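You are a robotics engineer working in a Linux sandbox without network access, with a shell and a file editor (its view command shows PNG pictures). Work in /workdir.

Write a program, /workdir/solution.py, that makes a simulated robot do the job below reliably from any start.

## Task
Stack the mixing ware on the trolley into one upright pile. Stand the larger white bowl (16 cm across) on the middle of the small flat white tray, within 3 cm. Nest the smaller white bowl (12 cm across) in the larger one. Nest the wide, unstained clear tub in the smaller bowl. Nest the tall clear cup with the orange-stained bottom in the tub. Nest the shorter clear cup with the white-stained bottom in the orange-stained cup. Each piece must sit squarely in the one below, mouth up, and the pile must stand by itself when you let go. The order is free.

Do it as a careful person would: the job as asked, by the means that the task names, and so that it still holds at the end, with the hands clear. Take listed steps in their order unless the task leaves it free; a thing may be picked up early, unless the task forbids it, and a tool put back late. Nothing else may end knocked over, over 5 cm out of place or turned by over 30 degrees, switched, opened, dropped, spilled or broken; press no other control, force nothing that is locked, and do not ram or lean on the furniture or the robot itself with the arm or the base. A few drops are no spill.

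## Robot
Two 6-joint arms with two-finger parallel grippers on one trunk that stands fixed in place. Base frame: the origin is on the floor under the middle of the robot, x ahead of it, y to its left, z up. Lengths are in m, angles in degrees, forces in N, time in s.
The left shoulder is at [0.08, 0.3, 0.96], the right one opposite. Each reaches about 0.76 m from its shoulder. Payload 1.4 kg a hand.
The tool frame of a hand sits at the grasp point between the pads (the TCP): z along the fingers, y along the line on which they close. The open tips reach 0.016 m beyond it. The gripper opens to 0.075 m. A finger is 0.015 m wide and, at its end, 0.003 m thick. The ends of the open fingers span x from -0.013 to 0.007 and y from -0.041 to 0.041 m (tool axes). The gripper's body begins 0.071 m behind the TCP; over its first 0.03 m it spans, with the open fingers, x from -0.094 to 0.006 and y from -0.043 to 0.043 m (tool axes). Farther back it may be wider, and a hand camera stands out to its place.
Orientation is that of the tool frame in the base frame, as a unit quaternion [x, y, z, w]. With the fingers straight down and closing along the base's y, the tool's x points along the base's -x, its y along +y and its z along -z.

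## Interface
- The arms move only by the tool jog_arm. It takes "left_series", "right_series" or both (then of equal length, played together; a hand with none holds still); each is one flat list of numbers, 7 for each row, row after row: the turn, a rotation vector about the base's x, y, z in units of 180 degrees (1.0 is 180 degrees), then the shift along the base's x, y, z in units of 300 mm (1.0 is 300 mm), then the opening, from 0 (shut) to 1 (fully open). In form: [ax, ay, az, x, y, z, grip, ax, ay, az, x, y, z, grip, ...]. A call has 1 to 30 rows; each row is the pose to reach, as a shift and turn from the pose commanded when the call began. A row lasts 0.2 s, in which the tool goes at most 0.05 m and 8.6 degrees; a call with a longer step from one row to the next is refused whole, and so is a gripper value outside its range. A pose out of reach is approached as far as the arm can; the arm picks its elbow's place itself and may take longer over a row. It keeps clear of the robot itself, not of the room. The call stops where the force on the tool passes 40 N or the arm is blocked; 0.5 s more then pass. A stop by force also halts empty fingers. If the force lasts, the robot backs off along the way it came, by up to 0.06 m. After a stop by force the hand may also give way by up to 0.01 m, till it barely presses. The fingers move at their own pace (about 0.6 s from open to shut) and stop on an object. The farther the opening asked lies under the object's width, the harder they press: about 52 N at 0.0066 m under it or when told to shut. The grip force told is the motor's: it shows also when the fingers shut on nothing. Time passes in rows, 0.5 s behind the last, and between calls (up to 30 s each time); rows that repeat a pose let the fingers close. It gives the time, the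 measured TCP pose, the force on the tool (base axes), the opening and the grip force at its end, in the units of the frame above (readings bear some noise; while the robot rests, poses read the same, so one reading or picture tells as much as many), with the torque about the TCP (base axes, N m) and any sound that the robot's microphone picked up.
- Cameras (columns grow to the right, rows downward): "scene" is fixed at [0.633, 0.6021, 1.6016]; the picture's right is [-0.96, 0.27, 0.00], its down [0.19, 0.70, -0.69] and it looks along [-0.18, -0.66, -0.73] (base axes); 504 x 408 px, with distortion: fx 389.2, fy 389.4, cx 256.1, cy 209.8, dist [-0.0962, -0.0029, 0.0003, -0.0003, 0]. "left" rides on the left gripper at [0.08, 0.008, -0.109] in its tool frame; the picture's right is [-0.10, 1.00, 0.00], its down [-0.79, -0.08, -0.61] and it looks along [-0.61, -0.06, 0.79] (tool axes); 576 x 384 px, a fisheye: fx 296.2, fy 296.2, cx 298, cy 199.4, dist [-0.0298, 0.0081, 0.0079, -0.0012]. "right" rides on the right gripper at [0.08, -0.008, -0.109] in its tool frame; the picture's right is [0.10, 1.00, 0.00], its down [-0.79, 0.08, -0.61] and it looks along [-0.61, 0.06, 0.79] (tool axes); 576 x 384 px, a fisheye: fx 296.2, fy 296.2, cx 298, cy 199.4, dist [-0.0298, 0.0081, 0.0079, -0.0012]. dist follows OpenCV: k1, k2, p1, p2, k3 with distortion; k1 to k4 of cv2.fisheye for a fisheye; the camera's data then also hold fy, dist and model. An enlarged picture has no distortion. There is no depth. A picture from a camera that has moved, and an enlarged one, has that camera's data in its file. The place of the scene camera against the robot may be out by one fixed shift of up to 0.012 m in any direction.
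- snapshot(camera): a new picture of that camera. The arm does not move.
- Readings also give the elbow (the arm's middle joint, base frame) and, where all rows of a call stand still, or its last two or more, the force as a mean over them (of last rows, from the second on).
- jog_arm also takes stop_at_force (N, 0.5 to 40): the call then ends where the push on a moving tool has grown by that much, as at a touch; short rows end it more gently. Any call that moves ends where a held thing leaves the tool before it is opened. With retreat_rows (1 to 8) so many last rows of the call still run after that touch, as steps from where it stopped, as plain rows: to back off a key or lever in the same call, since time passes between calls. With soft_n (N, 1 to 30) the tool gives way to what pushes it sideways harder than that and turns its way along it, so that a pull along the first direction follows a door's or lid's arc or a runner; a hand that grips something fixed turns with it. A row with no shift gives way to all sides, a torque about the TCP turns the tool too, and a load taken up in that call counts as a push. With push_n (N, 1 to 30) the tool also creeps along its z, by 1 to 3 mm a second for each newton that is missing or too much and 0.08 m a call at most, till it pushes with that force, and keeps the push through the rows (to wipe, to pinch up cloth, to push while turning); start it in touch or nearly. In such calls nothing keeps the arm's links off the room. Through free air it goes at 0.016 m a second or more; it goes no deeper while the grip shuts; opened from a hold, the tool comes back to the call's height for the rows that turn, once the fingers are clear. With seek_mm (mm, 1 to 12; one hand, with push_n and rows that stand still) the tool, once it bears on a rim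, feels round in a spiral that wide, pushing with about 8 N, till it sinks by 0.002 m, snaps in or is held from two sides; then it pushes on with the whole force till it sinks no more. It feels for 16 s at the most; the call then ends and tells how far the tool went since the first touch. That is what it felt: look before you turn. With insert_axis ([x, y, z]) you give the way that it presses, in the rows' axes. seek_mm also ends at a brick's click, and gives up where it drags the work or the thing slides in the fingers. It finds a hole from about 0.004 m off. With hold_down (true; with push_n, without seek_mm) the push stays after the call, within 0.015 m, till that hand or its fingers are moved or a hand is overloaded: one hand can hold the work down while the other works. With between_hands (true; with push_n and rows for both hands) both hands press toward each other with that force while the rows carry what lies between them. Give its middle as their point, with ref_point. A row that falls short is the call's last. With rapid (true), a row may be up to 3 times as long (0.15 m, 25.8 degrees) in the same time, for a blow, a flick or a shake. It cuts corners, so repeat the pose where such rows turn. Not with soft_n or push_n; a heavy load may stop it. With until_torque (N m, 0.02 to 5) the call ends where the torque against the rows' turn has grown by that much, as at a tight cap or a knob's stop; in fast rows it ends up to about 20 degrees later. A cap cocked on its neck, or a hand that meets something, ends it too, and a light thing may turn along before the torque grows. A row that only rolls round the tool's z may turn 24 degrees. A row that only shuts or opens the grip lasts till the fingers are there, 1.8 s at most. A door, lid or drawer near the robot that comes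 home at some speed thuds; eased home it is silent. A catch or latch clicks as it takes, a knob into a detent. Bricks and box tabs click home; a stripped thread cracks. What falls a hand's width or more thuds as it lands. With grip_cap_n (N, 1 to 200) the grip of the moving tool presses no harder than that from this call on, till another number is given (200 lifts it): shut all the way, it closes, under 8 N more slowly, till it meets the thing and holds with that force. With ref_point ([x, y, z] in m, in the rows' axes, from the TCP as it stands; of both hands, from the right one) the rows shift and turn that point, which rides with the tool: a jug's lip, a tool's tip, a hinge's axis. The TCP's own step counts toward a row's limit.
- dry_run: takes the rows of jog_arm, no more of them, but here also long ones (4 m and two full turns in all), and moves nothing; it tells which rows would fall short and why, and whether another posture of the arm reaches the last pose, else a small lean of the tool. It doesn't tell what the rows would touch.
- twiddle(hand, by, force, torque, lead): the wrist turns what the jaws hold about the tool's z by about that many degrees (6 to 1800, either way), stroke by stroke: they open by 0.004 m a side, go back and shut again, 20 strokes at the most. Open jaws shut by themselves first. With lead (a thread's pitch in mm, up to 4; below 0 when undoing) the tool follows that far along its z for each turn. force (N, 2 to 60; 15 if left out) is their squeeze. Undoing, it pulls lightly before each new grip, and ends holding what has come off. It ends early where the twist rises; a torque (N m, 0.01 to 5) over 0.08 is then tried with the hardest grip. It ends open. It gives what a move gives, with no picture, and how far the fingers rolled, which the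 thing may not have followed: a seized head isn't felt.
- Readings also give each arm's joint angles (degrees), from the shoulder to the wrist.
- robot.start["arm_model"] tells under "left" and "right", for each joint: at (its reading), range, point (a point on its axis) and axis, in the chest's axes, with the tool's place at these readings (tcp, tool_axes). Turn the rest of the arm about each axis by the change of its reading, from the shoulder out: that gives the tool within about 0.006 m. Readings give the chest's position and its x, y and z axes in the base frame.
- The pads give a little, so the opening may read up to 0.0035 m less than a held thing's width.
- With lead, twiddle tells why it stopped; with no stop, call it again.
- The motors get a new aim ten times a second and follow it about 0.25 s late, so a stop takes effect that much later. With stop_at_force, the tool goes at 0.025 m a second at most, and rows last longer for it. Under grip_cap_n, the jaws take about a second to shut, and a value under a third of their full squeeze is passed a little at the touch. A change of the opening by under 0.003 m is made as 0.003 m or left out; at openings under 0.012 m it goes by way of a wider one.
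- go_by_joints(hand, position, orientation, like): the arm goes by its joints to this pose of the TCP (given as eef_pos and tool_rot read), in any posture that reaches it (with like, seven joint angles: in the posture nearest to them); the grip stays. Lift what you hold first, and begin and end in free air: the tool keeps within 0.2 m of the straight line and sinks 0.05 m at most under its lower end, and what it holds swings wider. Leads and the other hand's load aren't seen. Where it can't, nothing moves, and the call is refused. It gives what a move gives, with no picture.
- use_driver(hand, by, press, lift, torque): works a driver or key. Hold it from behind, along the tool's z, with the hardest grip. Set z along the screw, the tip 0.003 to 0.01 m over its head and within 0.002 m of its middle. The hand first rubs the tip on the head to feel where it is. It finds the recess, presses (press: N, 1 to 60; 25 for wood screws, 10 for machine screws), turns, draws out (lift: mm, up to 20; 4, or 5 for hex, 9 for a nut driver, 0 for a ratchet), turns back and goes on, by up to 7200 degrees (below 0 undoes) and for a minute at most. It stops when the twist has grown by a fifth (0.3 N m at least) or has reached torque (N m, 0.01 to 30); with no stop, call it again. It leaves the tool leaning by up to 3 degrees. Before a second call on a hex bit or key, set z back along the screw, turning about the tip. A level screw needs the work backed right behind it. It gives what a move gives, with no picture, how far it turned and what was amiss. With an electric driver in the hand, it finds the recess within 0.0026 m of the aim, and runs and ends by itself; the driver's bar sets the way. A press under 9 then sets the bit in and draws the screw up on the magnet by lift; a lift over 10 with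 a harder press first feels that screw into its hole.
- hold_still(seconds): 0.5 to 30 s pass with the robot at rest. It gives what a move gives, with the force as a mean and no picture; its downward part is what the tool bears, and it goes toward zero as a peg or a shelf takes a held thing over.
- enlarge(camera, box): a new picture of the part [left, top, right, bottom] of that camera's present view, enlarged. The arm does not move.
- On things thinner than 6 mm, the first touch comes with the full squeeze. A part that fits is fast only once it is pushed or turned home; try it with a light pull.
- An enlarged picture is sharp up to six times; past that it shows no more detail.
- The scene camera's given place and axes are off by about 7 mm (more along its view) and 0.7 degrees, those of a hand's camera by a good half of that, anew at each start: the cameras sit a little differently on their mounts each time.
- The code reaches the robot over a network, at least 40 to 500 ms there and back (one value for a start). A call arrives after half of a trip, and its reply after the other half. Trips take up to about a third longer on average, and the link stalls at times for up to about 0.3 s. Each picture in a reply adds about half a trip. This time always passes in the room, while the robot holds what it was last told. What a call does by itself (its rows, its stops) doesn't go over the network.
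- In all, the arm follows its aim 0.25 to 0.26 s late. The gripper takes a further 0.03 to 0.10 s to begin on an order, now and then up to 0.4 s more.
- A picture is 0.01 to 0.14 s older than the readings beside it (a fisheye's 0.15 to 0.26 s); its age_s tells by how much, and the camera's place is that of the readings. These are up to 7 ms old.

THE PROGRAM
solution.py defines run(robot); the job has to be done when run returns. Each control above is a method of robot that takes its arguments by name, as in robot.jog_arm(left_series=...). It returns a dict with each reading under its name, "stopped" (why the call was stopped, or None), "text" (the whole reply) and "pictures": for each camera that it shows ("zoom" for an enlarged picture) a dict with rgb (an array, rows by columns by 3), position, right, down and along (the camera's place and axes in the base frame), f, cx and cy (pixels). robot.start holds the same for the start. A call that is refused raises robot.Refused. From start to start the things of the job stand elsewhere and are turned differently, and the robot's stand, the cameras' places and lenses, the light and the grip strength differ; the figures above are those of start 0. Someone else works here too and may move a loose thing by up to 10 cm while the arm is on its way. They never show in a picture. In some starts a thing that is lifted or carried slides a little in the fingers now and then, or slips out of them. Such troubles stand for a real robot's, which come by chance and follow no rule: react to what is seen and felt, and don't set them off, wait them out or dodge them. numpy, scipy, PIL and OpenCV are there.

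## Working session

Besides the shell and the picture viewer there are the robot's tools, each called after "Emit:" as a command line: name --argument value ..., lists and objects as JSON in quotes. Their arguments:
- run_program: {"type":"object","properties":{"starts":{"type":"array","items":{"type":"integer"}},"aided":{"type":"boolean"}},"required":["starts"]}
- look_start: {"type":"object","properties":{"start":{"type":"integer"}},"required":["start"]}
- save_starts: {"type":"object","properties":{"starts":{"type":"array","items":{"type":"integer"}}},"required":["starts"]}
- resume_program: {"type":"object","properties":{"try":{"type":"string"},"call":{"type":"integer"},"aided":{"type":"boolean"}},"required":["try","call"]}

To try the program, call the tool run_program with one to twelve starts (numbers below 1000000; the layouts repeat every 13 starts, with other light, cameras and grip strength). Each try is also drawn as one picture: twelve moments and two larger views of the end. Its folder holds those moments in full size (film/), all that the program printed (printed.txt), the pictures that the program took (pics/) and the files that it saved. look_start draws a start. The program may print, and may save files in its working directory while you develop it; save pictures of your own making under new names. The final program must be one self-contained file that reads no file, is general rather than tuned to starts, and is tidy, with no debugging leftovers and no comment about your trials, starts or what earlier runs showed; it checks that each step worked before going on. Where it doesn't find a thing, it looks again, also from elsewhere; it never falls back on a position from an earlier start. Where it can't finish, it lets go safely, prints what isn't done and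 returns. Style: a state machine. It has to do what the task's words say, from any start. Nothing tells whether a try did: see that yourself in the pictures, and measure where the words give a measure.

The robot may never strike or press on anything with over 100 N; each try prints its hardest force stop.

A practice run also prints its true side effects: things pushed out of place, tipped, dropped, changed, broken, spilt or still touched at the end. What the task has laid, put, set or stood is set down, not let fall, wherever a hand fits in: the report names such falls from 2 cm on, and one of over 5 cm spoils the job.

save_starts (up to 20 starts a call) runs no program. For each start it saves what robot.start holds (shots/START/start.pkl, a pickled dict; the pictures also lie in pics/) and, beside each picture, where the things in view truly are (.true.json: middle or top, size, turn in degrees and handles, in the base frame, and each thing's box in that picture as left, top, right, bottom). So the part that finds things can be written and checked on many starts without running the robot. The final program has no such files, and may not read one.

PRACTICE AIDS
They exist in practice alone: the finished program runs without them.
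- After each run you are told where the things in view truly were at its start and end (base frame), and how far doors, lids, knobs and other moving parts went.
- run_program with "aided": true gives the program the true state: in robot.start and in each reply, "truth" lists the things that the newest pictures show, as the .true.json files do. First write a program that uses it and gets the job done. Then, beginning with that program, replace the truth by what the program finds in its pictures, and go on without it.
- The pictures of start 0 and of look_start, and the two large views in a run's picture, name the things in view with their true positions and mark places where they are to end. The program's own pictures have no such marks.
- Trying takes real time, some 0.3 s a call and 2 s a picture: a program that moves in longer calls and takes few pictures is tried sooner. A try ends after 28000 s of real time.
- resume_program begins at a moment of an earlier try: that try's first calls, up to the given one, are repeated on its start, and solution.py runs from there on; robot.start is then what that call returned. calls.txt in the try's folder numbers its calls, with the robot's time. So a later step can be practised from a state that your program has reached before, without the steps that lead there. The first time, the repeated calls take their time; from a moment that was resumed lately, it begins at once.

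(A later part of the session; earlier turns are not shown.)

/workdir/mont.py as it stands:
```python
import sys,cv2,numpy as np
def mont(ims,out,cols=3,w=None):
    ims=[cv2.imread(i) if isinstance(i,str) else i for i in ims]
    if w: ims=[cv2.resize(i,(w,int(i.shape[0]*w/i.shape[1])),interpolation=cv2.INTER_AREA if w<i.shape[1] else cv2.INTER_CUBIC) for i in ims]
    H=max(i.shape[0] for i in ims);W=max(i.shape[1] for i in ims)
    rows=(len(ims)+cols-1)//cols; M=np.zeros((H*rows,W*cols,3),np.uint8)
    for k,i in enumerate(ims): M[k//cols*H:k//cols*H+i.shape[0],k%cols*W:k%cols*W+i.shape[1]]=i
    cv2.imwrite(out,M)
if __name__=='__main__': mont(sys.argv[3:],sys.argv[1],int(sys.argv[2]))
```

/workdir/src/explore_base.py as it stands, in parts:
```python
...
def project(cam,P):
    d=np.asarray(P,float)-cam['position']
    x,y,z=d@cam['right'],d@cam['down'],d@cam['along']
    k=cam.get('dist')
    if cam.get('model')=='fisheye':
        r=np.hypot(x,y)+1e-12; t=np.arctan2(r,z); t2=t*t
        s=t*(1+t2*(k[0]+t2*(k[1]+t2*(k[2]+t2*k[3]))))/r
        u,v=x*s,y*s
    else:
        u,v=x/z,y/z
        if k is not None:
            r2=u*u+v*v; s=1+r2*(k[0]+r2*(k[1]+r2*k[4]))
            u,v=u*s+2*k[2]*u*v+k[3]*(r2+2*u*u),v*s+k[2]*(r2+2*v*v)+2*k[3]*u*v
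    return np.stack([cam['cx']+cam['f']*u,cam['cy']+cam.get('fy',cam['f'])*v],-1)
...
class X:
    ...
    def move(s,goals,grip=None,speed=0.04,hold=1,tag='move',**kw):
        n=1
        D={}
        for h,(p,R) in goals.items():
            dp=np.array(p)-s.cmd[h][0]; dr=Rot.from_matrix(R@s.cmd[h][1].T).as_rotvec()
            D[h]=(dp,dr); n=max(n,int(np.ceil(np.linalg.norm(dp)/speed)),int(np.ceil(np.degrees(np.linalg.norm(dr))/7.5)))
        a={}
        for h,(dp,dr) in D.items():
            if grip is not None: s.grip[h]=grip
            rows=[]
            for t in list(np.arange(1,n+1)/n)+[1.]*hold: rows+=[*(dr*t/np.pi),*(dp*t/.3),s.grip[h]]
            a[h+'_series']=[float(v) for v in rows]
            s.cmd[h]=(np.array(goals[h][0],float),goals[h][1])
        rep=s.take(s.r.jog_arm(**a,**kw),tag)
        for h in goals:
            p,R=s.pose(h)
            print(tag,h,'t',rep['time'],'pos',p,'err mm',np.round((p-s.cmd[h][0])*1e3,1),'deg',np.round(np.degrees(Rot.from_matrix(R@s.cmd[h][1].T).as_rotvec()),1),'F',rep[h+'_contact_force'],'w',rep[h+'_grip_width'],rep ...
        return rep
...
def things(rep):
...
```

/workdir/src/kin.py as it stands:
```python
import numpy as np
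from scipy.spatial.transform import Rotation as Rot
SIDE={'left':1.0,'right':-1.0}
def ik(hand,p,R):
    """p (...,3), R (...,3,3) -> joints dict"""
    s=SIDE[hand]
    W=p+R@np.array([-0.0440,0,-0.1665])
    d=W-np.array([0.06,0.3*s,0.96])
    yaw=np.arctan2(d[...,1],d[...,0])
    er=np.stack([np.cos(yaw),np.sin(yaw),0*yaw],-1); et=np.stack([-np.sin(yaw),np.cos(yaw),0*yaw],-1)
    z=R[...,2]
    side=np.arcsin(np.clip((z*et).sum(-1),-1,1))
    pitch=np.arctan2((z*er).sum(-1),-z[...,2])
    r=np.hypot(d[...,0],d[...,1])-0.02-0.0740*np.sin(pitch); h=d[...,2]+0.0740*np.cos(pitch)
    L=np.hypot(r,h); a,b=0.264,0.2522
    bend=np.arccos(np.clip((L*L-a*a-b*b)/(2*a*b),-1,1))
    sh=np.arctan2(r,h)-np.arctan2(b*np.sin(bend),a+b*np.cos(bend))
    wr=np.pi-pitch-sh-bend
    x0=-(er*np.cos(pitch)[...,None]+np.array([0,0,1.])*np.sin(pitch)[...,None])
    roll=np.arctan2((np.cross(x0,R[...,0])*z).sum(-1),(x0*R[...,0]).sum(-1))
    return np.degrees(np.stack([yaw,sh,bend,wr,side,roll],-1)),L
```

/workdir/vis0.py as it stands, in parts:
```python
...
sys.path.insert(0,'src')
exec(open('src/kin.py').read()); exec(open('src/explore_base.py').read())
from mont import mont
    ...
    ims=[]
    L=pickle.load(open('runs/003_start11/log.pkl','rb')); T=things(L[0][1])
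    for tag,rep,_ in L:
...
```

View /workdir/v/a.png

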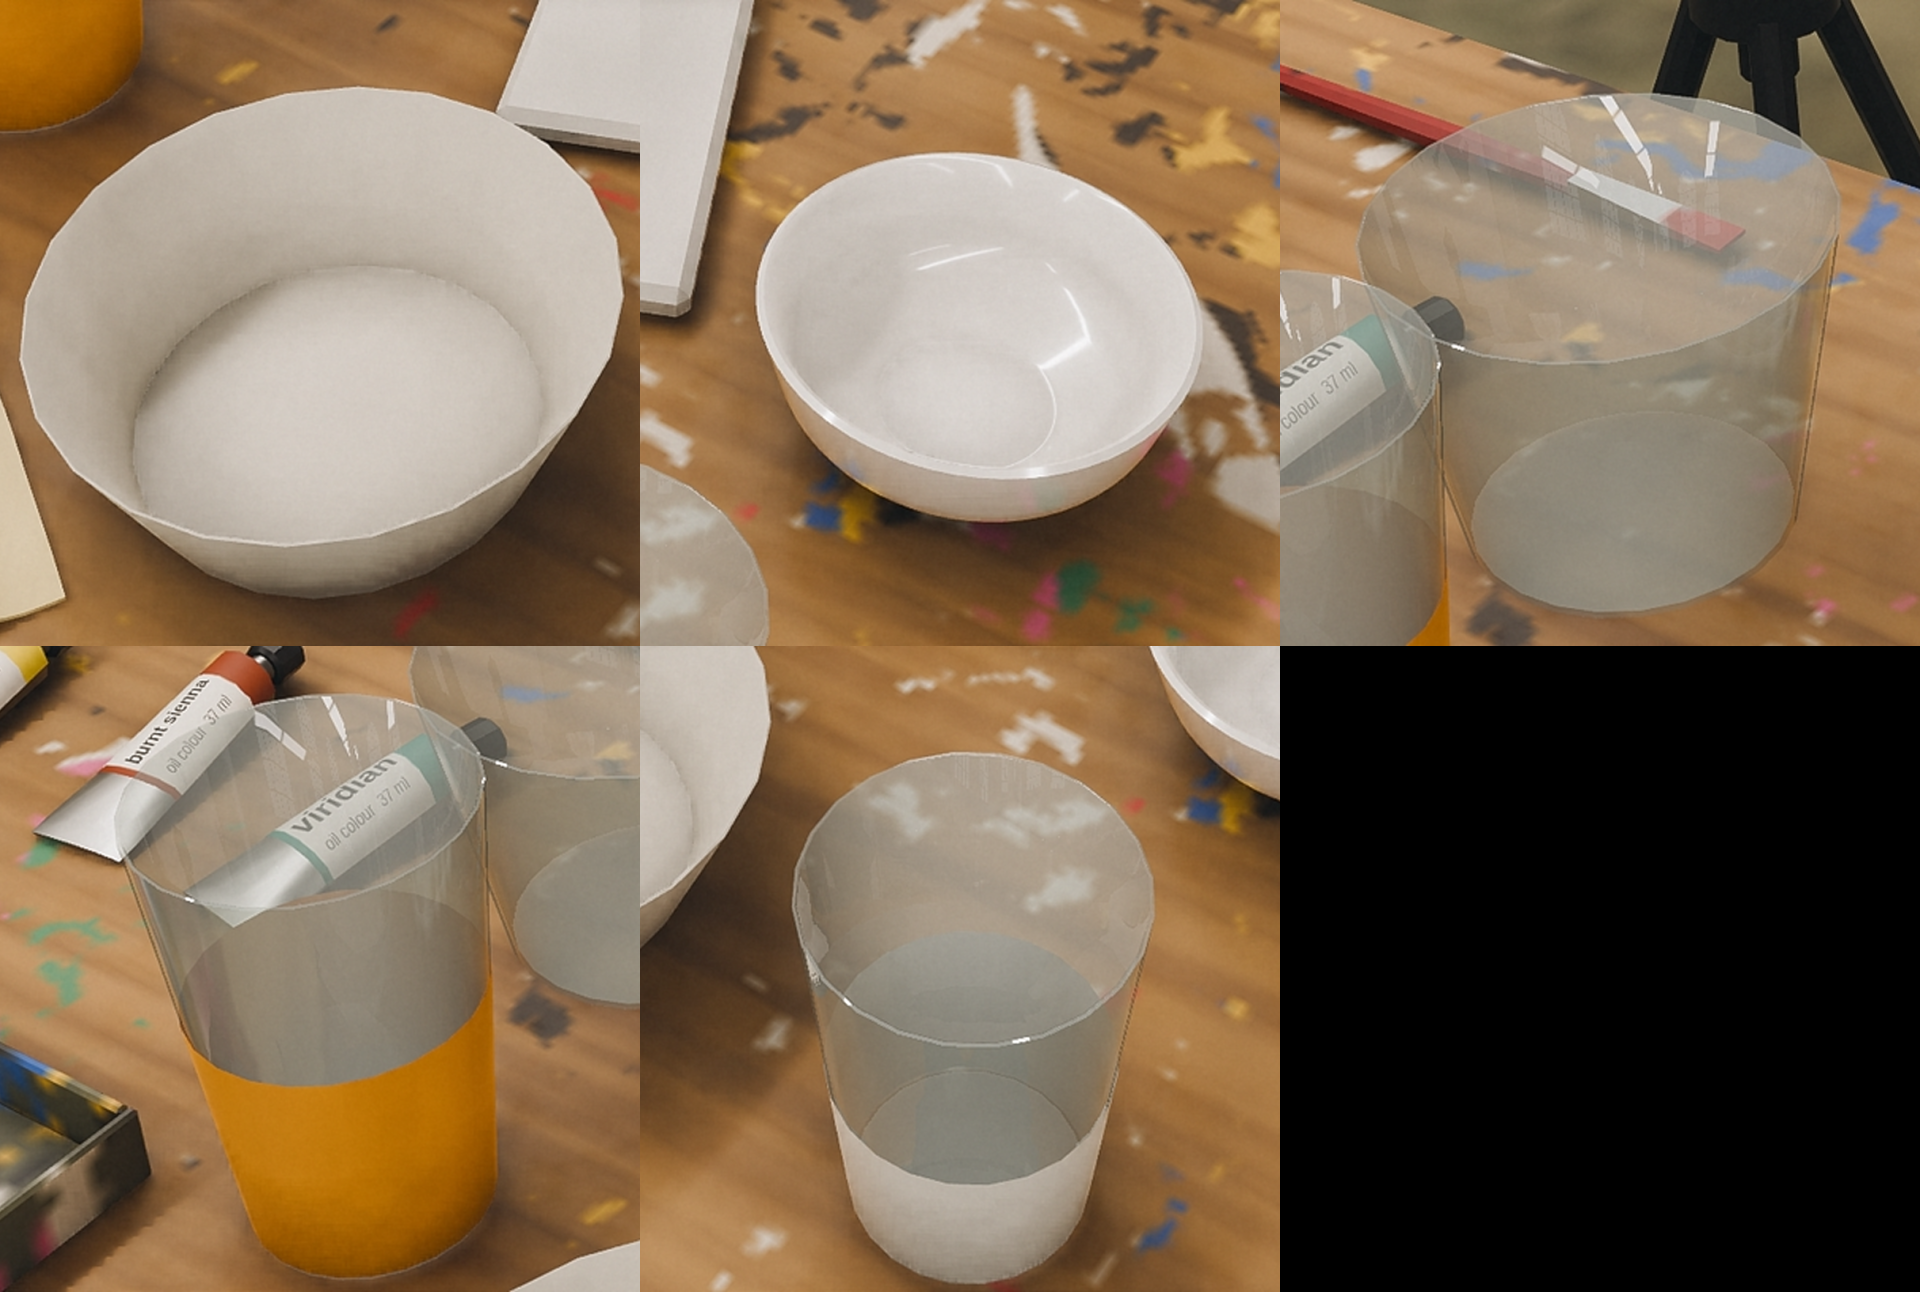

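```bash
cd /workdir; cat > vis1.py <<'E'
import sys,pickle,cv2,numpy as np
exec(open('src/kin.py').read()); exec(open('src/explore_base.py').read())
from mont import mont
def unit(v): return v/np.linalg.norm(v,axis=-1,keepdims=True)
class View:
    def __init__(s,pic):
        s.pic=pic; s.eye=np.array(pic['position'])
        lab=cv2.cvtColor(pic['rgb'].astype(np.float32)/255,cv2.COLOR_RGB2Lab)
        s.lab=cv2.GaussianBlur(lab,(0,0),0.8)
        s.gx=cv2.Sobel(s.lab,-1,1,0,scale=1/8); s.gy=cv2.Sobel(s.lab,-1,0,1,scale=1/8); s.c={}
    def px(s,P): return project(s.pic,P)
    def field(s,sig):
        if sig not in s.c:
            xx,yy,xy=(s.gx**2).sum(2),(s.gy**2).sum(2),(s.gx*s.gy).sum(2)
            tr=xx+yy+1.5**2
            s.c[sig]=cv2.GaussianBlur(np.dstack([(xx-yy)/tr,2*xy/tr]),(0,0),sig)
        return s.c[sig]
def sample(img,uv):
    sh=uv.shape[:-1]; m=uv.reshape(-1,sh[-1],2).astype(np.float32)
    return cv2.remap(img,m,None,cv2.INTER_LINEAR,borderMode=cv2.BORDER_CONSTANT).reshape(*sh,-1)
def curves(S,foot,axis,eye,n=72):
    d=eye-foot; h=d@axis; e1=d-h*axis; D=np.linalg.norm(e1); e1=e1/D; e2=np.cross(axis,e1)
    a=(np.arange(n)+.5)*2*np.pi/n; pr=np.array(S['prof']); H=pr[-1,1]; R=pr[-1,0]
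    rs,zs,an,vis,tt=[],[],[],[],[]
    sl=lambda z:(np.interp(z+.002,pr[:,1],pr[:,0])-np.interp(z-.002,pr[:,1],pr[:,0]))/(np.minimum(z+.002,H)-np.maximum(z-.002,0))
    P=[];T=[];V=[];K=[]
    for k,(r,z,kind) in enumerate([(R,H,'all')]+S['rings']):
        if r is None: r=np.interp(z,pr[:,1],pr[:,0])
        c,s_=np.cos(a),np.sin(a)
        near=D*c-r-sl(z)*(h-z)>0.02*D
        t=(H-z)/max(h-z,1e-6); thru=np.hypot(r*c+(D-r*c)*t,r*s_*(1-t))<R-.002
        V.append({'all':near|True,'near':near,'in':thru,'both':near|thru}[kind])
        P.append(foot+r*(c[:,None]*e1+s_[:,None]*e2)+z*axis); T.append(-s_[:,None]*e1+c[:,None]*e2); K.append(np.full(n,k))
    m=max(8,int(H/(2*np.pi*R/n))); z=(np.arange(m)+.5)/m*H; r=np.interp(z,pr[:,1],pr[:,0]); g=sl(z)
    if len(pr)>2: m=24;z=(np.arange(m)+.5)/m*H; r=np.interp(z,pr[:,1],pr[:,0]); g=sl(z)
    c=(r+g*(h-z))/D; ok=np.abs(c)<.995; c=np.clip(c,-.995,.995)
    for sg in (1,-1):
        er=c[:,None]*e1+sg*np.sqrt(1-c*c)[:,None]*e2; p=foot+r[:,None]*er+z[:,None]*axis
        P.append(p); T.append(unit(np.cross(er-g[:,None]*axis,eye-p))); V.append(ok); K.append(np.full(m,9))
    return np.vstack(P),np.vstack(T),np.concatenate(V),np.concatenate(K)
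def normals(v,P,T):
    uv=v.px(P); t=unit(v.px(P+1e-4*T)-uv); return uv,np.stack([-t[...,1],t[...,0]],-1)
def edges(v,uv,n,W):
    s=np.arange(-W,W+.01,.5); t=np.stack([n[:,1],-n[:,0]],-1)
    g=0
    for o in (-2,-1,0,1,2):
        q=uv[:,None]+s[None,:,None]*n[:,None]+o*t[:,None]
        g=g+sample(v.gx,q)*n[:,None,None,0]+sample(v.gy,q)*n[:,None,None,1]
    e=np.linalg.norm(g,axis=-1)/5
    pk=np.zeros_like(e,bool); pk[:,1:-1]=(e[:,1:-1]>=e[:,:-2])&(e[:,1:-1]>e[:,2:])
    sc=pk*e/(e+3)*np.exp(-.5*(s/(.6*W))**2); i=np.clip(sc.argmax(1),1,len(s)-2); j=np.arange(len(i))
    a,b,c=e[j,i-1],e[j,i],e[j,i+1]
    return s[i]+.25*np.clip((a-c)/(a-2*b+c-1e-9),-1,1), (sc.max(1)>0)*b*b/(b*b+1.)
def fit(fn,x,sig,Ws=(8,6,4,3,2,2,2)):
    """fn(x)->list of (view,P,T,vis)"""
    x0=x.copy(); x=x.copy()
    for W in Ws:
        M=fn(x); obs=[]
        for v,P,T,V,K in M:
            uv,n=normals(v,P,T); d,w=edges(v,uv,n,W); obs.append((uv,n,d,w*V))
        J=np.stack([np.concatenate([((m[0].px(m[1])-o[0])*o[1]).sum(1) for m,o in zip(fn(x+np.eye(len(x))[i]*1e-4),obs)])/1e-4 for i in range(len(x))],1)
        d=np.concatenate([o[2] for o in obs]); w0=np.concatenate([o[3] for o in obs]); dx=np.zeros(len(x))
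        for it in range(6):
            r=d-J@dx; w=w0/(1+(r/(.3*W))**2)**2/2.**2
            A=(J.T*w)@J+np.diag(1/sig**2); dx=np.linalg.solve(A,(J.T*w)@d+(x0-x)/sig**2)
        x=x+dx
    V=np.concatenate([m[3] for m in M]); return x,np.sum(w0*(np.abs(r)<1.2))/V.sum(),np.sqrt(np.diag(np.linalg.inv(A)))
def search(v,S,foot,axis,offs,sig):
    P,T,V,K=curves(S,foot,axis,v.eye,36); P,T=P[V],T[V]
    uv,n=normals(v,P,T); f=sample(v.field(sig),v.px(P[None]+offs[:,None]))
    sc=(f[...,0]*(n[:,0]**2-n[:,1]**2)+f[...,1]*2*n[:,0]*n[:,1]).mean(1)
    return foot+offs[sc.argmax()],sc.max()
def grid(*ax): return np.stack(np.meshgrid(*ax),-1).reshape(-1,len(ax))
def show(M,k=1.5):
    v=M[0][0]; im=cv2.resize(v.pic['rgb'][...,::-1],None,fx=k,fy=k,interpolation=cv2.INTER_CUBIC)
    for m in M:
        for u in m[0].px(m[1][m[3]]): cv2.circle(im,(int((u[0]+.5)*k),int((u[1]+.5)*k)),1,(255,0,0),-1)
    return im
SH={'bowl':dict(prof=[(.056,0),(.0795,.051)],rings=[(None,0,'near'),(.055,.003,'in')]),
'dish':dict(prof=[(.026,0),(.039,.010),(.049,.020),(.056,.033),(.060,.045)],rings=[]),
'tub':dict(prof=[(.046,0),(.0645,.101)],rings=[(None,0,'near'),(.044,.003,'all')]),
'tall':dict(prof=[(.034,0),(.0467,.14)],rings=[(None,0,'near'),(None,.075,'all')]),
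'short':dict(prof=[(.031,0),(.0427,.11)],rings=[(None,0,'near'),(None,.045,'all')])}
UP=np.array([0,0,1.])
if __name__=='__main__':
    ims=[]
    data={n:[] for n in SH}
    for r in ('002_start13','003_start3','003_start11','003_start12'):
        L=pickle.load(open(f'runs/{r}/log.pkl','rb')); T=things(L[0][1])
        for tag,rep,_ in L:
            if tag in SH:
                v=View(rep['pictures']['zoom']); f=np.r_[T[tag]['centre'][:2],.8]; g=np.arange(-.03,.031,.002)
                f2,sc=search(v,SH[tag],f,UP,grid(g,g,[-.01,0,.01]),3)
                data[tag].append((v,f,f2))
    for n,S0 in SH.items():
        pr=np.array(S0['prof'])
        def shape(x):
            p=pr.copy(); p[:-1,0]+=x[:len(p)-1]; y=x[len(p)-1:]
            return dict(prof=p,rings=[(None if r is None else r+y[2*i],z+(y[2*i+1] if z>0 else 0),k) for i,(r,z,k) in enumerate(S0['rings'])])
        ns=len(pr)-1+2*len(S0['rings']); D=data[n]
        def fn(x): return [(v,*curves(shape(x[:ns]),f2+x[ns+5*i:ns+5*i+3],unit(np.r_[x[ns+5*i+3:ns+5*i+5],1]),v.eye)) for i,(v,f,f2) in enumerate(D)]
        x,q,sd=fit(fn,np.zeros(ns+5*len(D)),np.r_[[.005]*ns,[.01,.01,.01,.01,.01]*len(D)],(20,16,12,10,8,6,4,3,2,2))
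        s=shape(x[:ns]); print(n,q,s['prof'].round(4).tolist(),[(r and round(r,4),round(z,4)) for r,z,k in s['rings']])
        for i,(v,f,f2) in enumerate(D): print('   ',((f2+x[ns+5*i:ns+5*i+3]-f)*1e3).round(1),np.degrees(x[ns+5*i+3:ns+5*i+5]).round(1))
        ims+=[show([m],1.2) for m in fn(x)[2:3]]
    mont(ims,'v/a.png',3)
E
python3 vis1.py
```

```text
bowl 0.8153222872672587 [[0.0567, 0.0], [0.0795, 0.051]] [(None, 0), (np.float64(0.0562), np.float64(0.0021))]
    [ 3.5 12.2 10.7] [-0.1 -0.2]
    [7.  7.7 6.4] [-0.   0.2]
    [ 5.6  6.  -6.4] [-0.6 -0.1]
    [-11.3   6.    4.8] [ 0.2 -0.3]
dish 0.9461346209283652 [[0.026, 0.0], [0.039, 0.01], [0.0524, 0.02], [0.056, 0.033], [0.06, 0.045]] []
    [ 4.2 14.8 11.7] [ 0.1 -0.2]
    [7.1 8.9 5. ] [-0.1  0.2]
    [ 5.8  7.4 -7.2] [-0.6 -0.2]
    [-12.9   3.8   9.2] [ 0.2 -0.2]
tub 0.7903792127831889 [[0.0441, 0.0], [0.0645, 0.101]] [(None, 0), (np.float64(0.0452), np.float64(0.0023))]
    [ 2.3 14.6 11. ] [ 0.1 -0.2]
    [6.7 8.9 7.4] [-0.   0.3]
    [ 6.4  9.  -8.5] [-0.8 -0.3]
    [-8.5  4.2  6.3] [ 0.4 -0.3]
tall 0.9016151742027506 [[0.0344, 0.0], [0.0467, 0.14]] [(None, 0), (None, np.float64(0.0763))]
    [-0.1 12.5  9.7] [ 0.5 -0.1]
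    [3.5 6.1 5.5] [0.3 0.5]
    [ 2.8  3.7 -8.5] [-0.5 -0. ]
    [-11.6   5.    3.5] [ 0.7 -0.2]
short 0.91064611933784 [[0.0313, 0.0], [0.0427, 0.11]] [(None, 0), (None, np.float64(0.049))]
    [ 5.  13.8 12.5] [ 0.4 -0.5]
    [6.8 7.7 5.3] [0.3 0.2]
    [ 6.9  6.8 -2.2] [-0.5 -0.2]
    [-13.9   6.2   6.4] [ 0.7 -0.5]
```

View /workdir/v/a.png

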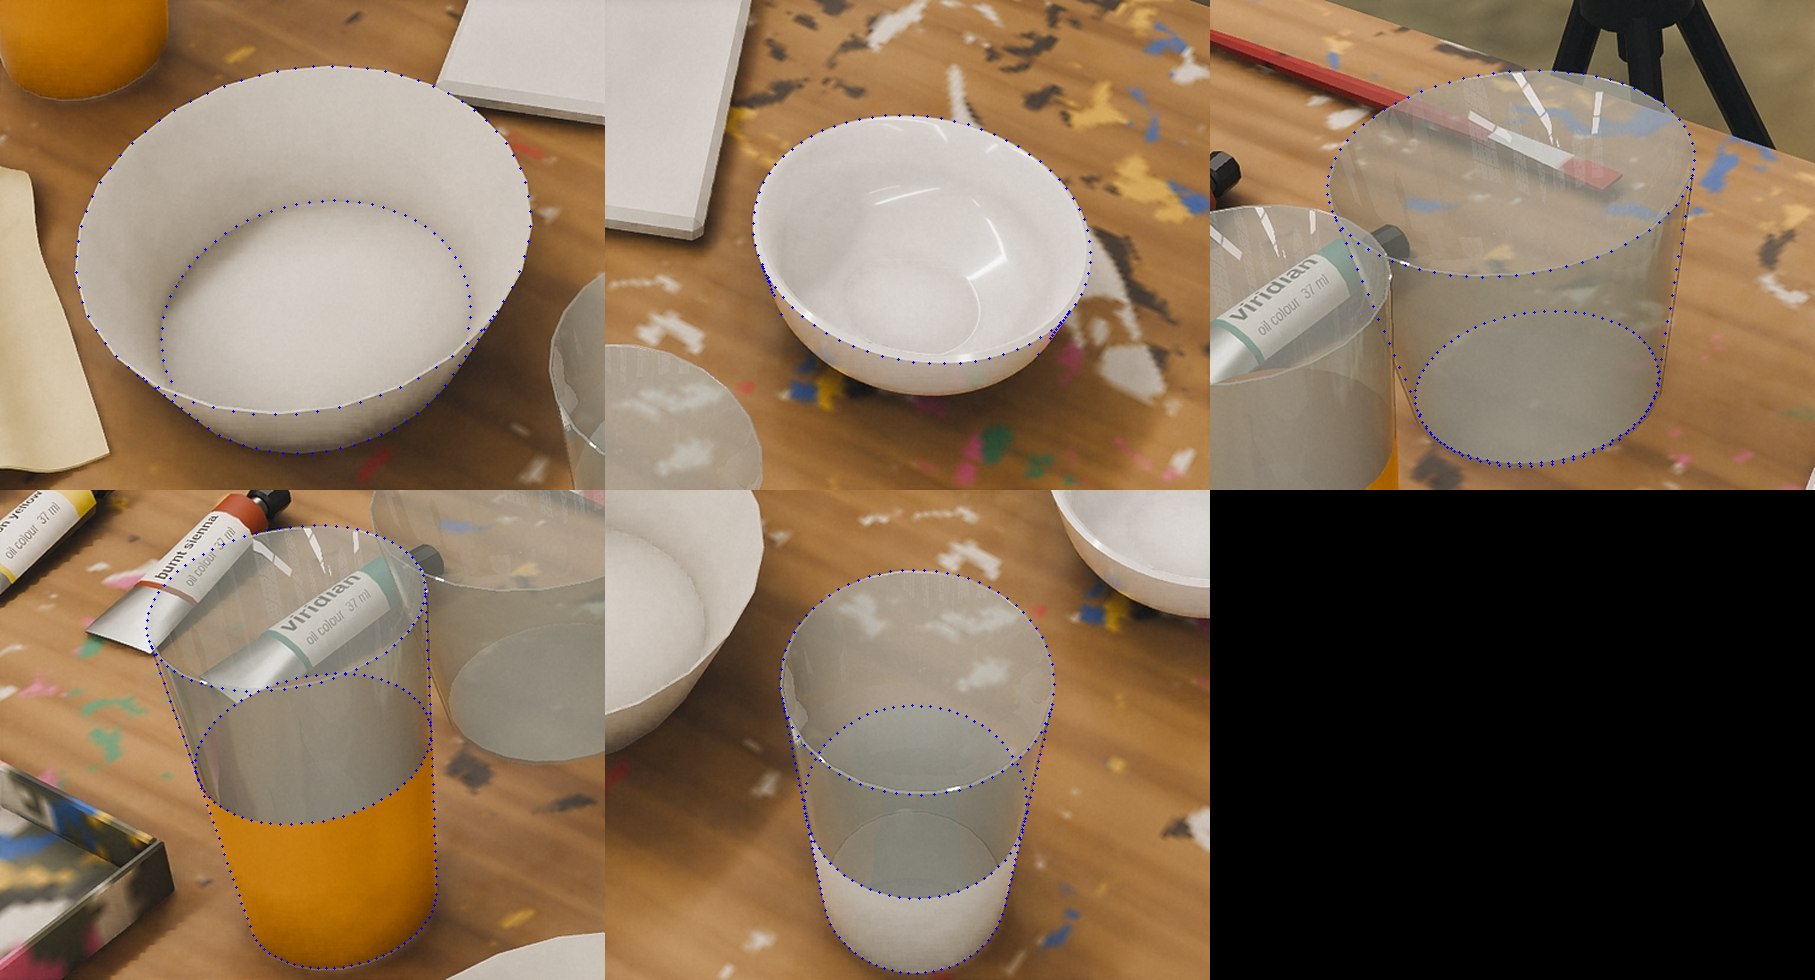

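```bash
cd /workdir; python3 - <<'E'
s=open('vis1.py').read()
s=s.replace("""    if len(pr)>2: m=24;z=(np.arange(m)+.5)/m*H; r=np.interp(z,pr[:,1],pr[:,0]); g=sl(z)
    c=(r+g*(h-z))/D; ok=np.abs(c)<.995; c=np.clip(c,-.995,.995)
""","""    c=(r+g*(h-z))/D; ok=np.abs(c)<.995; c=np.clip(c,-.995,.995)
    if len(pr)>2:
        co=np.polyfit(pr[:,1],pr[:,0],3); zz=np.linspace(.004,H-.002,30); rr=np.polyval(co,zz); gg=np.polyval(np.polyder(co),zz); cc=np.minimum.accumulate((rr+gg*(h-zz))/D)
        c=np.cos(np.linspace(.05,1.7,24)); m=24; z=np.interp(-c,-cc,zz); ok=(c<cc[0])&(c>cc[-1]); r=np.polyval(co,z); g=np.polyval(np.polyder(co),z)
""")
s=s.replace("[(.026,0),(.039,.010),(.049,.020),(.056,.033),(.060,.045)]","[(.027,0),(.045,.015),(.055,.030),(.060,.045)]")
s=s.replace("(.056,0),(.0795,.051)],rings=[(None,0,'near'),(.055,.003,'in')]","(.0567,0),(.0795,.051)],rings=[(None,0,'near'),(.0562,.002,'in')]").replace("(.046,0),(.0645,.101)],rings=[(None,0,'near'),(.044,.003,'all')]","(.046,0),(.0645,.101)],rings=[(.0452,.002,'all')]").replace("(None,.075,","(None,.0765,").replace("(None,.045,","(None,.049,")
open('vis1.py','w').write(s)
E
python3 vis1.py | grep -v "^  "
cat > t_hand.py <<'E'
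from vis1 import *
np.set_printoptions(precision=1,suppress=True)
def calib(rep,T,hand,verbose=True):
    v=View(rep['pictures'][hand]); tcp=np.array(rep[hand+'_eef_pos']); Rt=Rot.from_quat(rep[hand+'_tool_rot']).as_matrix()
    def fn(x,n=72):
        Q=Rot.from_rotvec(x[3:]).as_matrix(); out=[]   # true = Q(read-tcp)+tcp+x
        for k in SH:
            f=Q.T@(np.r_[T[k]['centre'][:2],.8]-tcp-x[:3])+tcp
            P,Tt,V,K=curves(SH[k],f,Q.T@UP,v.eye,n); uv=v.px(P)
            out.append((v,P,Tt,V&(uv[:,0]>5)&(uv[:,0]<570)&(uv[:,1]>5)&(uv[:,1]<380),K))
        return out
    rng=np.random.default_rng(0); x=np.zeros(6)
    for sig,sp,sr,N in((4,.006,.05,6000),(2,.004,.015,3000),(1.2,.002,.005,2000)):
        M=fn(x,36); P=np.vstack([m[1][m[3]] for m in M]); Tt=np.vstack([m[2][m[3]] for m in M]); uv,n=normals(v,P,Tt)
        dx=rng.normal(size=(N,6))*np.r_[[sp]*3,[sr]*3]
        PP=P[None]-dx[:,None,:3]-np.cross(dx[:,None,3:],(P-tcp)[None])
        f=sample(v.field(sig),v.px(PP)); sc=(f[...,0]*(n[:,0]**2-n[:,1]**2)+f[...,1]*2*n[:,0]*n[:,1]).mean(1)
        x=x+dx[sc.argmax()]
    x,q,sd=fit(fn,x,np.r_[[.01]*3,[.05]*3],(5,4,3,3,2,2,2))
    print(hand,np.array(rep[hand+'_joint angles'])[[0,1,3,4,5,6]],'q%.2f'%q,'dp',x[:3]*1e3,'rot',np.degrees(x[3:]),'tool dp',Rt.T@x[:3]*1e3,'rot',np.degrees(Rt.T@x[3:]))
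    return show(fn(x),1)
if __name__=='__main__':
  ims=[]
  for r in ('003_start3','003_start11','003_start12'):
    L=pickle.load(open(f'runs/{r}/log.pkl','rb')); T=things(L[0][1]); last={}
    print(r)
    for tag,rep,_ in L:
        last.update(rep)
        if tag.startswith('view_'):
            ims.append(calib(last,T,list(rep['pictures'])[0]))
  mont(ims[:9],'v/a.png',3)
E
python3 t_hand.py
```

```text
bowl 0.8130986781443768 [[0.0568, 0.0], [0.0795, 0.051]] [(None, 0), (np.float64(0.0562), np.float64(0.0021))]
dish 0.977694020917727 [[0.0253, 0.0], [0.0483, 0.015], [0.0556, 0.03], [0.06, 0.045]] []
tub 0.8621610855822608 [[0.0466, 0.0], [0.0645, 0.101]] [(np.float64(0.0452), np.float64(0.0025))]
tall 0.9016151286058428 [[0.0344, 0.0], [0.0467, 0.14]] [(None, 0), (None, np.float64(0.0763))]
short 0.9097291199284142 [[0.0313, 0.0], [0.0427, 0.11]] [(None, 0), (None, np.float64(0.049))]
003_start3
right [14.3 10.5 94.  40.  89.7 -0.2] q0.80 dp [ 5.1 -1.8 -9.3] rot [-4.   2.9  1.8] tool dp [ 1.7 -3.1 10.2] rot [ 1.5  3.8 -3.3]
right [ 20.7   8.5 100.5  36.9  93.4 -54.4] q0.68 dp [ 6.5 -0.9 -9.3] rot [-4.2  2.8  1.7] tool dp [ 2.3 -1.  11.1] rot [-2.4  3.5 -3.2]
right [13.4 30.7 74.2 25.  89.8 -0.2] q0.83 dp [  5.8   0.7 -13.2] rot [-4.1  3.2  1.1] tool dp [ 6.4 -0.7 12.9] rot [ 1.2  4.  -3.1]
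right [ 17.8  29.6  81.7  19.5  93.3 -56.5] q0.70 dp [  6.5   1.1 -13.5] rot [-4.3  3.   0.8] tool dp [ 3.4  4.9 13.8] rot [-2.6  3.4 -3.2]
right [ 23.6  60.8  20.   48.2  91.1 -11.5] q0.32 dp [-2.8 -7.2  1.2] rot [4.7 3.5 4.2] tool dp [ 3.5 -4.9 -4.9] rot [-7.  -0.   1.8]
right [ 27.1  47.7  53.1  28.1  93.1 -68.8] q0.79 dp [10.1  3.7 -3.7] rot [-4.5  1.   0.8] tool dp [-0.7 -3.8 10.7] rot [-2.   2.5 -3.4]
left [ 18.9  -7.  112.9  39.6  90.5   0.4] q0.60 dp [ 1.4  8.5 -9.5] rot [2.6 2.1 0.2] tool dp [6.6 8.5 7.1] rot [-1.6  2.8  0.9]
left [24.2 62.4 17.1 50.1 90.2  0.5] q0.33 dp [-8.6 11.6  0.5] rot [2.1 3.  2. ] tool dp [  7.6   7.1 -10. ] rot [-2.   3.6 -0.7]
left [ 4.4 35.  61.7 34.5 89.5 -0.3] q0.78 dp [  2.    2.8 -13.1] rot [1.5 3.3 0.8] tool dp [8.7 3.  9.9] rot [-1.5  3.4  0.4]
003_start11
right [14.6 10.  94.5 40.  89.8  0.1] q0.78 dp [-4.5  6.1  0.7] rot [-1.1 -1.   2.2] tool dp [ 1.9  7.  -2.2] rot [-0.2 -0.6 -2.6]
right [ 20.5   8.5 100.6  36.7  93.1 -54.4] q0.72 dp [-4.4  0.   0. ] rot [-1.3 -0.7  1.8] tool dp [ 0.8  3.6 -2.4] rot [ 0.4 -0.1 -2.3]
right [13.3 31.2 73.8 25.3 89.8 -0.2] q0.78 dp [-5.6  6.7 -0.3] rot [-1.6 -0.7  1.8] tool dp [ 2.7  7.8 -2.8] rot [-0.2 -0.3 -2.5]
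right [ 17.6  29.7  81.4  20.2  93.3 -56.3] q0.61 dp [-5.1 -0.9 -2. ] rot [-1.9 -0.8  1.3] tool dp [ 2.3  4.4 -2.6] rot [ 0.5  0.1 -2.3]
right [ 23.8  62.4  17.9  50.4  91.3 -16.3] q0.78 dp [-2.9  2.8  4.9] rot [-1.5 -2.   1.4] tool dp [-3.7  2.7 -4.5] rot [ 0.7 -1.1 -2.5]
right [ 27.1  46.5  57.7  25.2  93.3 -73.8] q0.66 dp [-3.6 -2.8 -2.1] rot [-2.  -1.1  1.2] tool dp [ 2.1  4.  -2.1] rot [ 0.4  0.4 -2.5]
left [12.6 13.7 91.2 40.4 90.   0. ] q0.80 dp [-0.9 -0.8  0.8] rot [0.6 0.2 1.6] tool dp [ 0.1 -1.  -1.1] rot [-1.4  0.3 -1. ]
left [22.2 63.2 15.6 52.1 90.3  0.5] q0.72 dp [ 0.4  0.3 -1.6] rot [0.5 0.6 1.8] tool dp [1.1 0.5 1.2] rot [-1.5  0.7 -1. ]
left [ 8.  46.6 42.4 43.2 89.9  0. ] q0.69 dp [ 0.1 -1.6 -2.3] rot [-0.2  0.7  1.6] tool dp [ 1.4 -1.6  1.8] rot [-1.   0.6 -1.3]
003_start12
right [28.5  8.5 96.6 39.2 90.1  0.2] q0.66 dp [-4.   4.8  0.4] rot [2.2 1.6 0.4] tool dp [ 0.8  6.1 -1.1] rot [-2.5  0.4  1.3]
right [ 34.4   6.4 103.   36.3  93.3 -54.6] q0.65 dp [-5.4  1.2 -4.3] rot [ 1.5  2.3 -0.1] tool dp [-0.1  6.9  1.1] rot [-2.1 -1.   1.5]
right [23.7 27.  80.5 22.6 89.6 -0.5] q0.75 dp [-3.8  4.1 -0.9] rot [2.2 1.6 1. ] tool dp [ 1.8  5.3 -0.8] rot [-2.5  0.6  1.3]
right [ 28.5  26.   86.7  18.2  93.7 -56.4] q0.60 dp [-4.2 -0.2 -6.1] rot [1.6 2.2 0.4] tool dp [2.4 7.  1. ] rot [-2.1 -0.9  1.5]
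right [32.1 62.5 19.2 48.6 90.9 -7.2] q0.72 dp [-0.9  1.  10.6] rot [ 2.6 -0.1  0.7] tool dp [-8.   0.2 -7. ] rot [-1.7 -1.7  1.2]
right [ 35.8  49.2  50.6  30.7  93.2 -64.3] q0.52 dp [-4.3 -1.9 -7.8] rot [0.9 2.4 0.7] tool dp [2.9 8.5 1.5] rot [-2.2 -1.1  1.1]
left [  2.4   4.5 100.7  39.6  90.3   0.2] q0.80 dp [-7.5  0.8 -7.2] rot [-1.7  1.2  1.4] tool dp [10.3  0.5  1.6] rot [ 0.7  1.1 -2.2]
left [20.  35.7 66.8 27.3 90.4  0.3] q0.68 dp [ -3.7   6.8 -12.3] rot [-1.2  2.   0.9] tool dp [13.1  5.1  3.5] rot [ 0.5  1.5 -1.9]
left [ 7.1 29.5 71.4 29.5 90.1  0. ] q0.65 dp [ -4.3   2.  -11.4] rot [-1.6  1.9  0.9] tool dp [11.7  1.4  4. ] rot [ 0.5  1.7 -1.9]
```

```bash
cd /workdir
python3 - <<'E'
from vis1 import *
import glob
ims=[];acc={'left':[],'right':[]}
for d in sorted(glob.glob('shots/*')):
    s=pickle.load(open(d+'/start.pkl','rb'))
    for h in acc: acc[h].append(s['pictures'][h]['rgb'][120:330,80:500,::-1])
mont(acc['left'][:12]+acc['right'][:4],'v/a.png',4)
for h in acc:
    p=s['pictures'][h]; R=Rot.from_quat(s[h+'_tool_rot']).as_matrix(); t=np.array(s[h+'_eef_pos'])
    print(R.T@(p['position']-t),[R.T@p[k] for k in('right','down','along')])
    print(project(p,t+np.array([[x,y,z] for y in(-.0375,.0375) for x,z in((.007,.016),(-.003,.016),(.006,-.071))])@R.T))
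E
```

```text
[ 0.0799  0.008  -0.1096] [array([-0.0988,  0.9951, -0.0004]), array([-0.7872, -0.0784, -0.6117]), array([-0.6088, -0.0602,  0.7911])]
[[223.0035 168.0987]
 [227.4424 184.1211]
 [173.1845 324.5201]
 [371.8131 155.317 ]
 [371.1051 172.2424]
 [426.8504 312.675 ]]
[ 0.0804 -0.0076 -0.1096] [array([ 0.097 ,  0.9953, -0.0003]), array([-0.7877,  0.0766, -0.6113]), array([-0.6085,  0.0595,  0.7913])]
[[223.483  156.5728]
 [224.2594 173.4281]
 [168.6466 313.8701]
 [372.0963 168.9816]
 [367.7181 184.9676]
 [421.3165 325.4951]]
```

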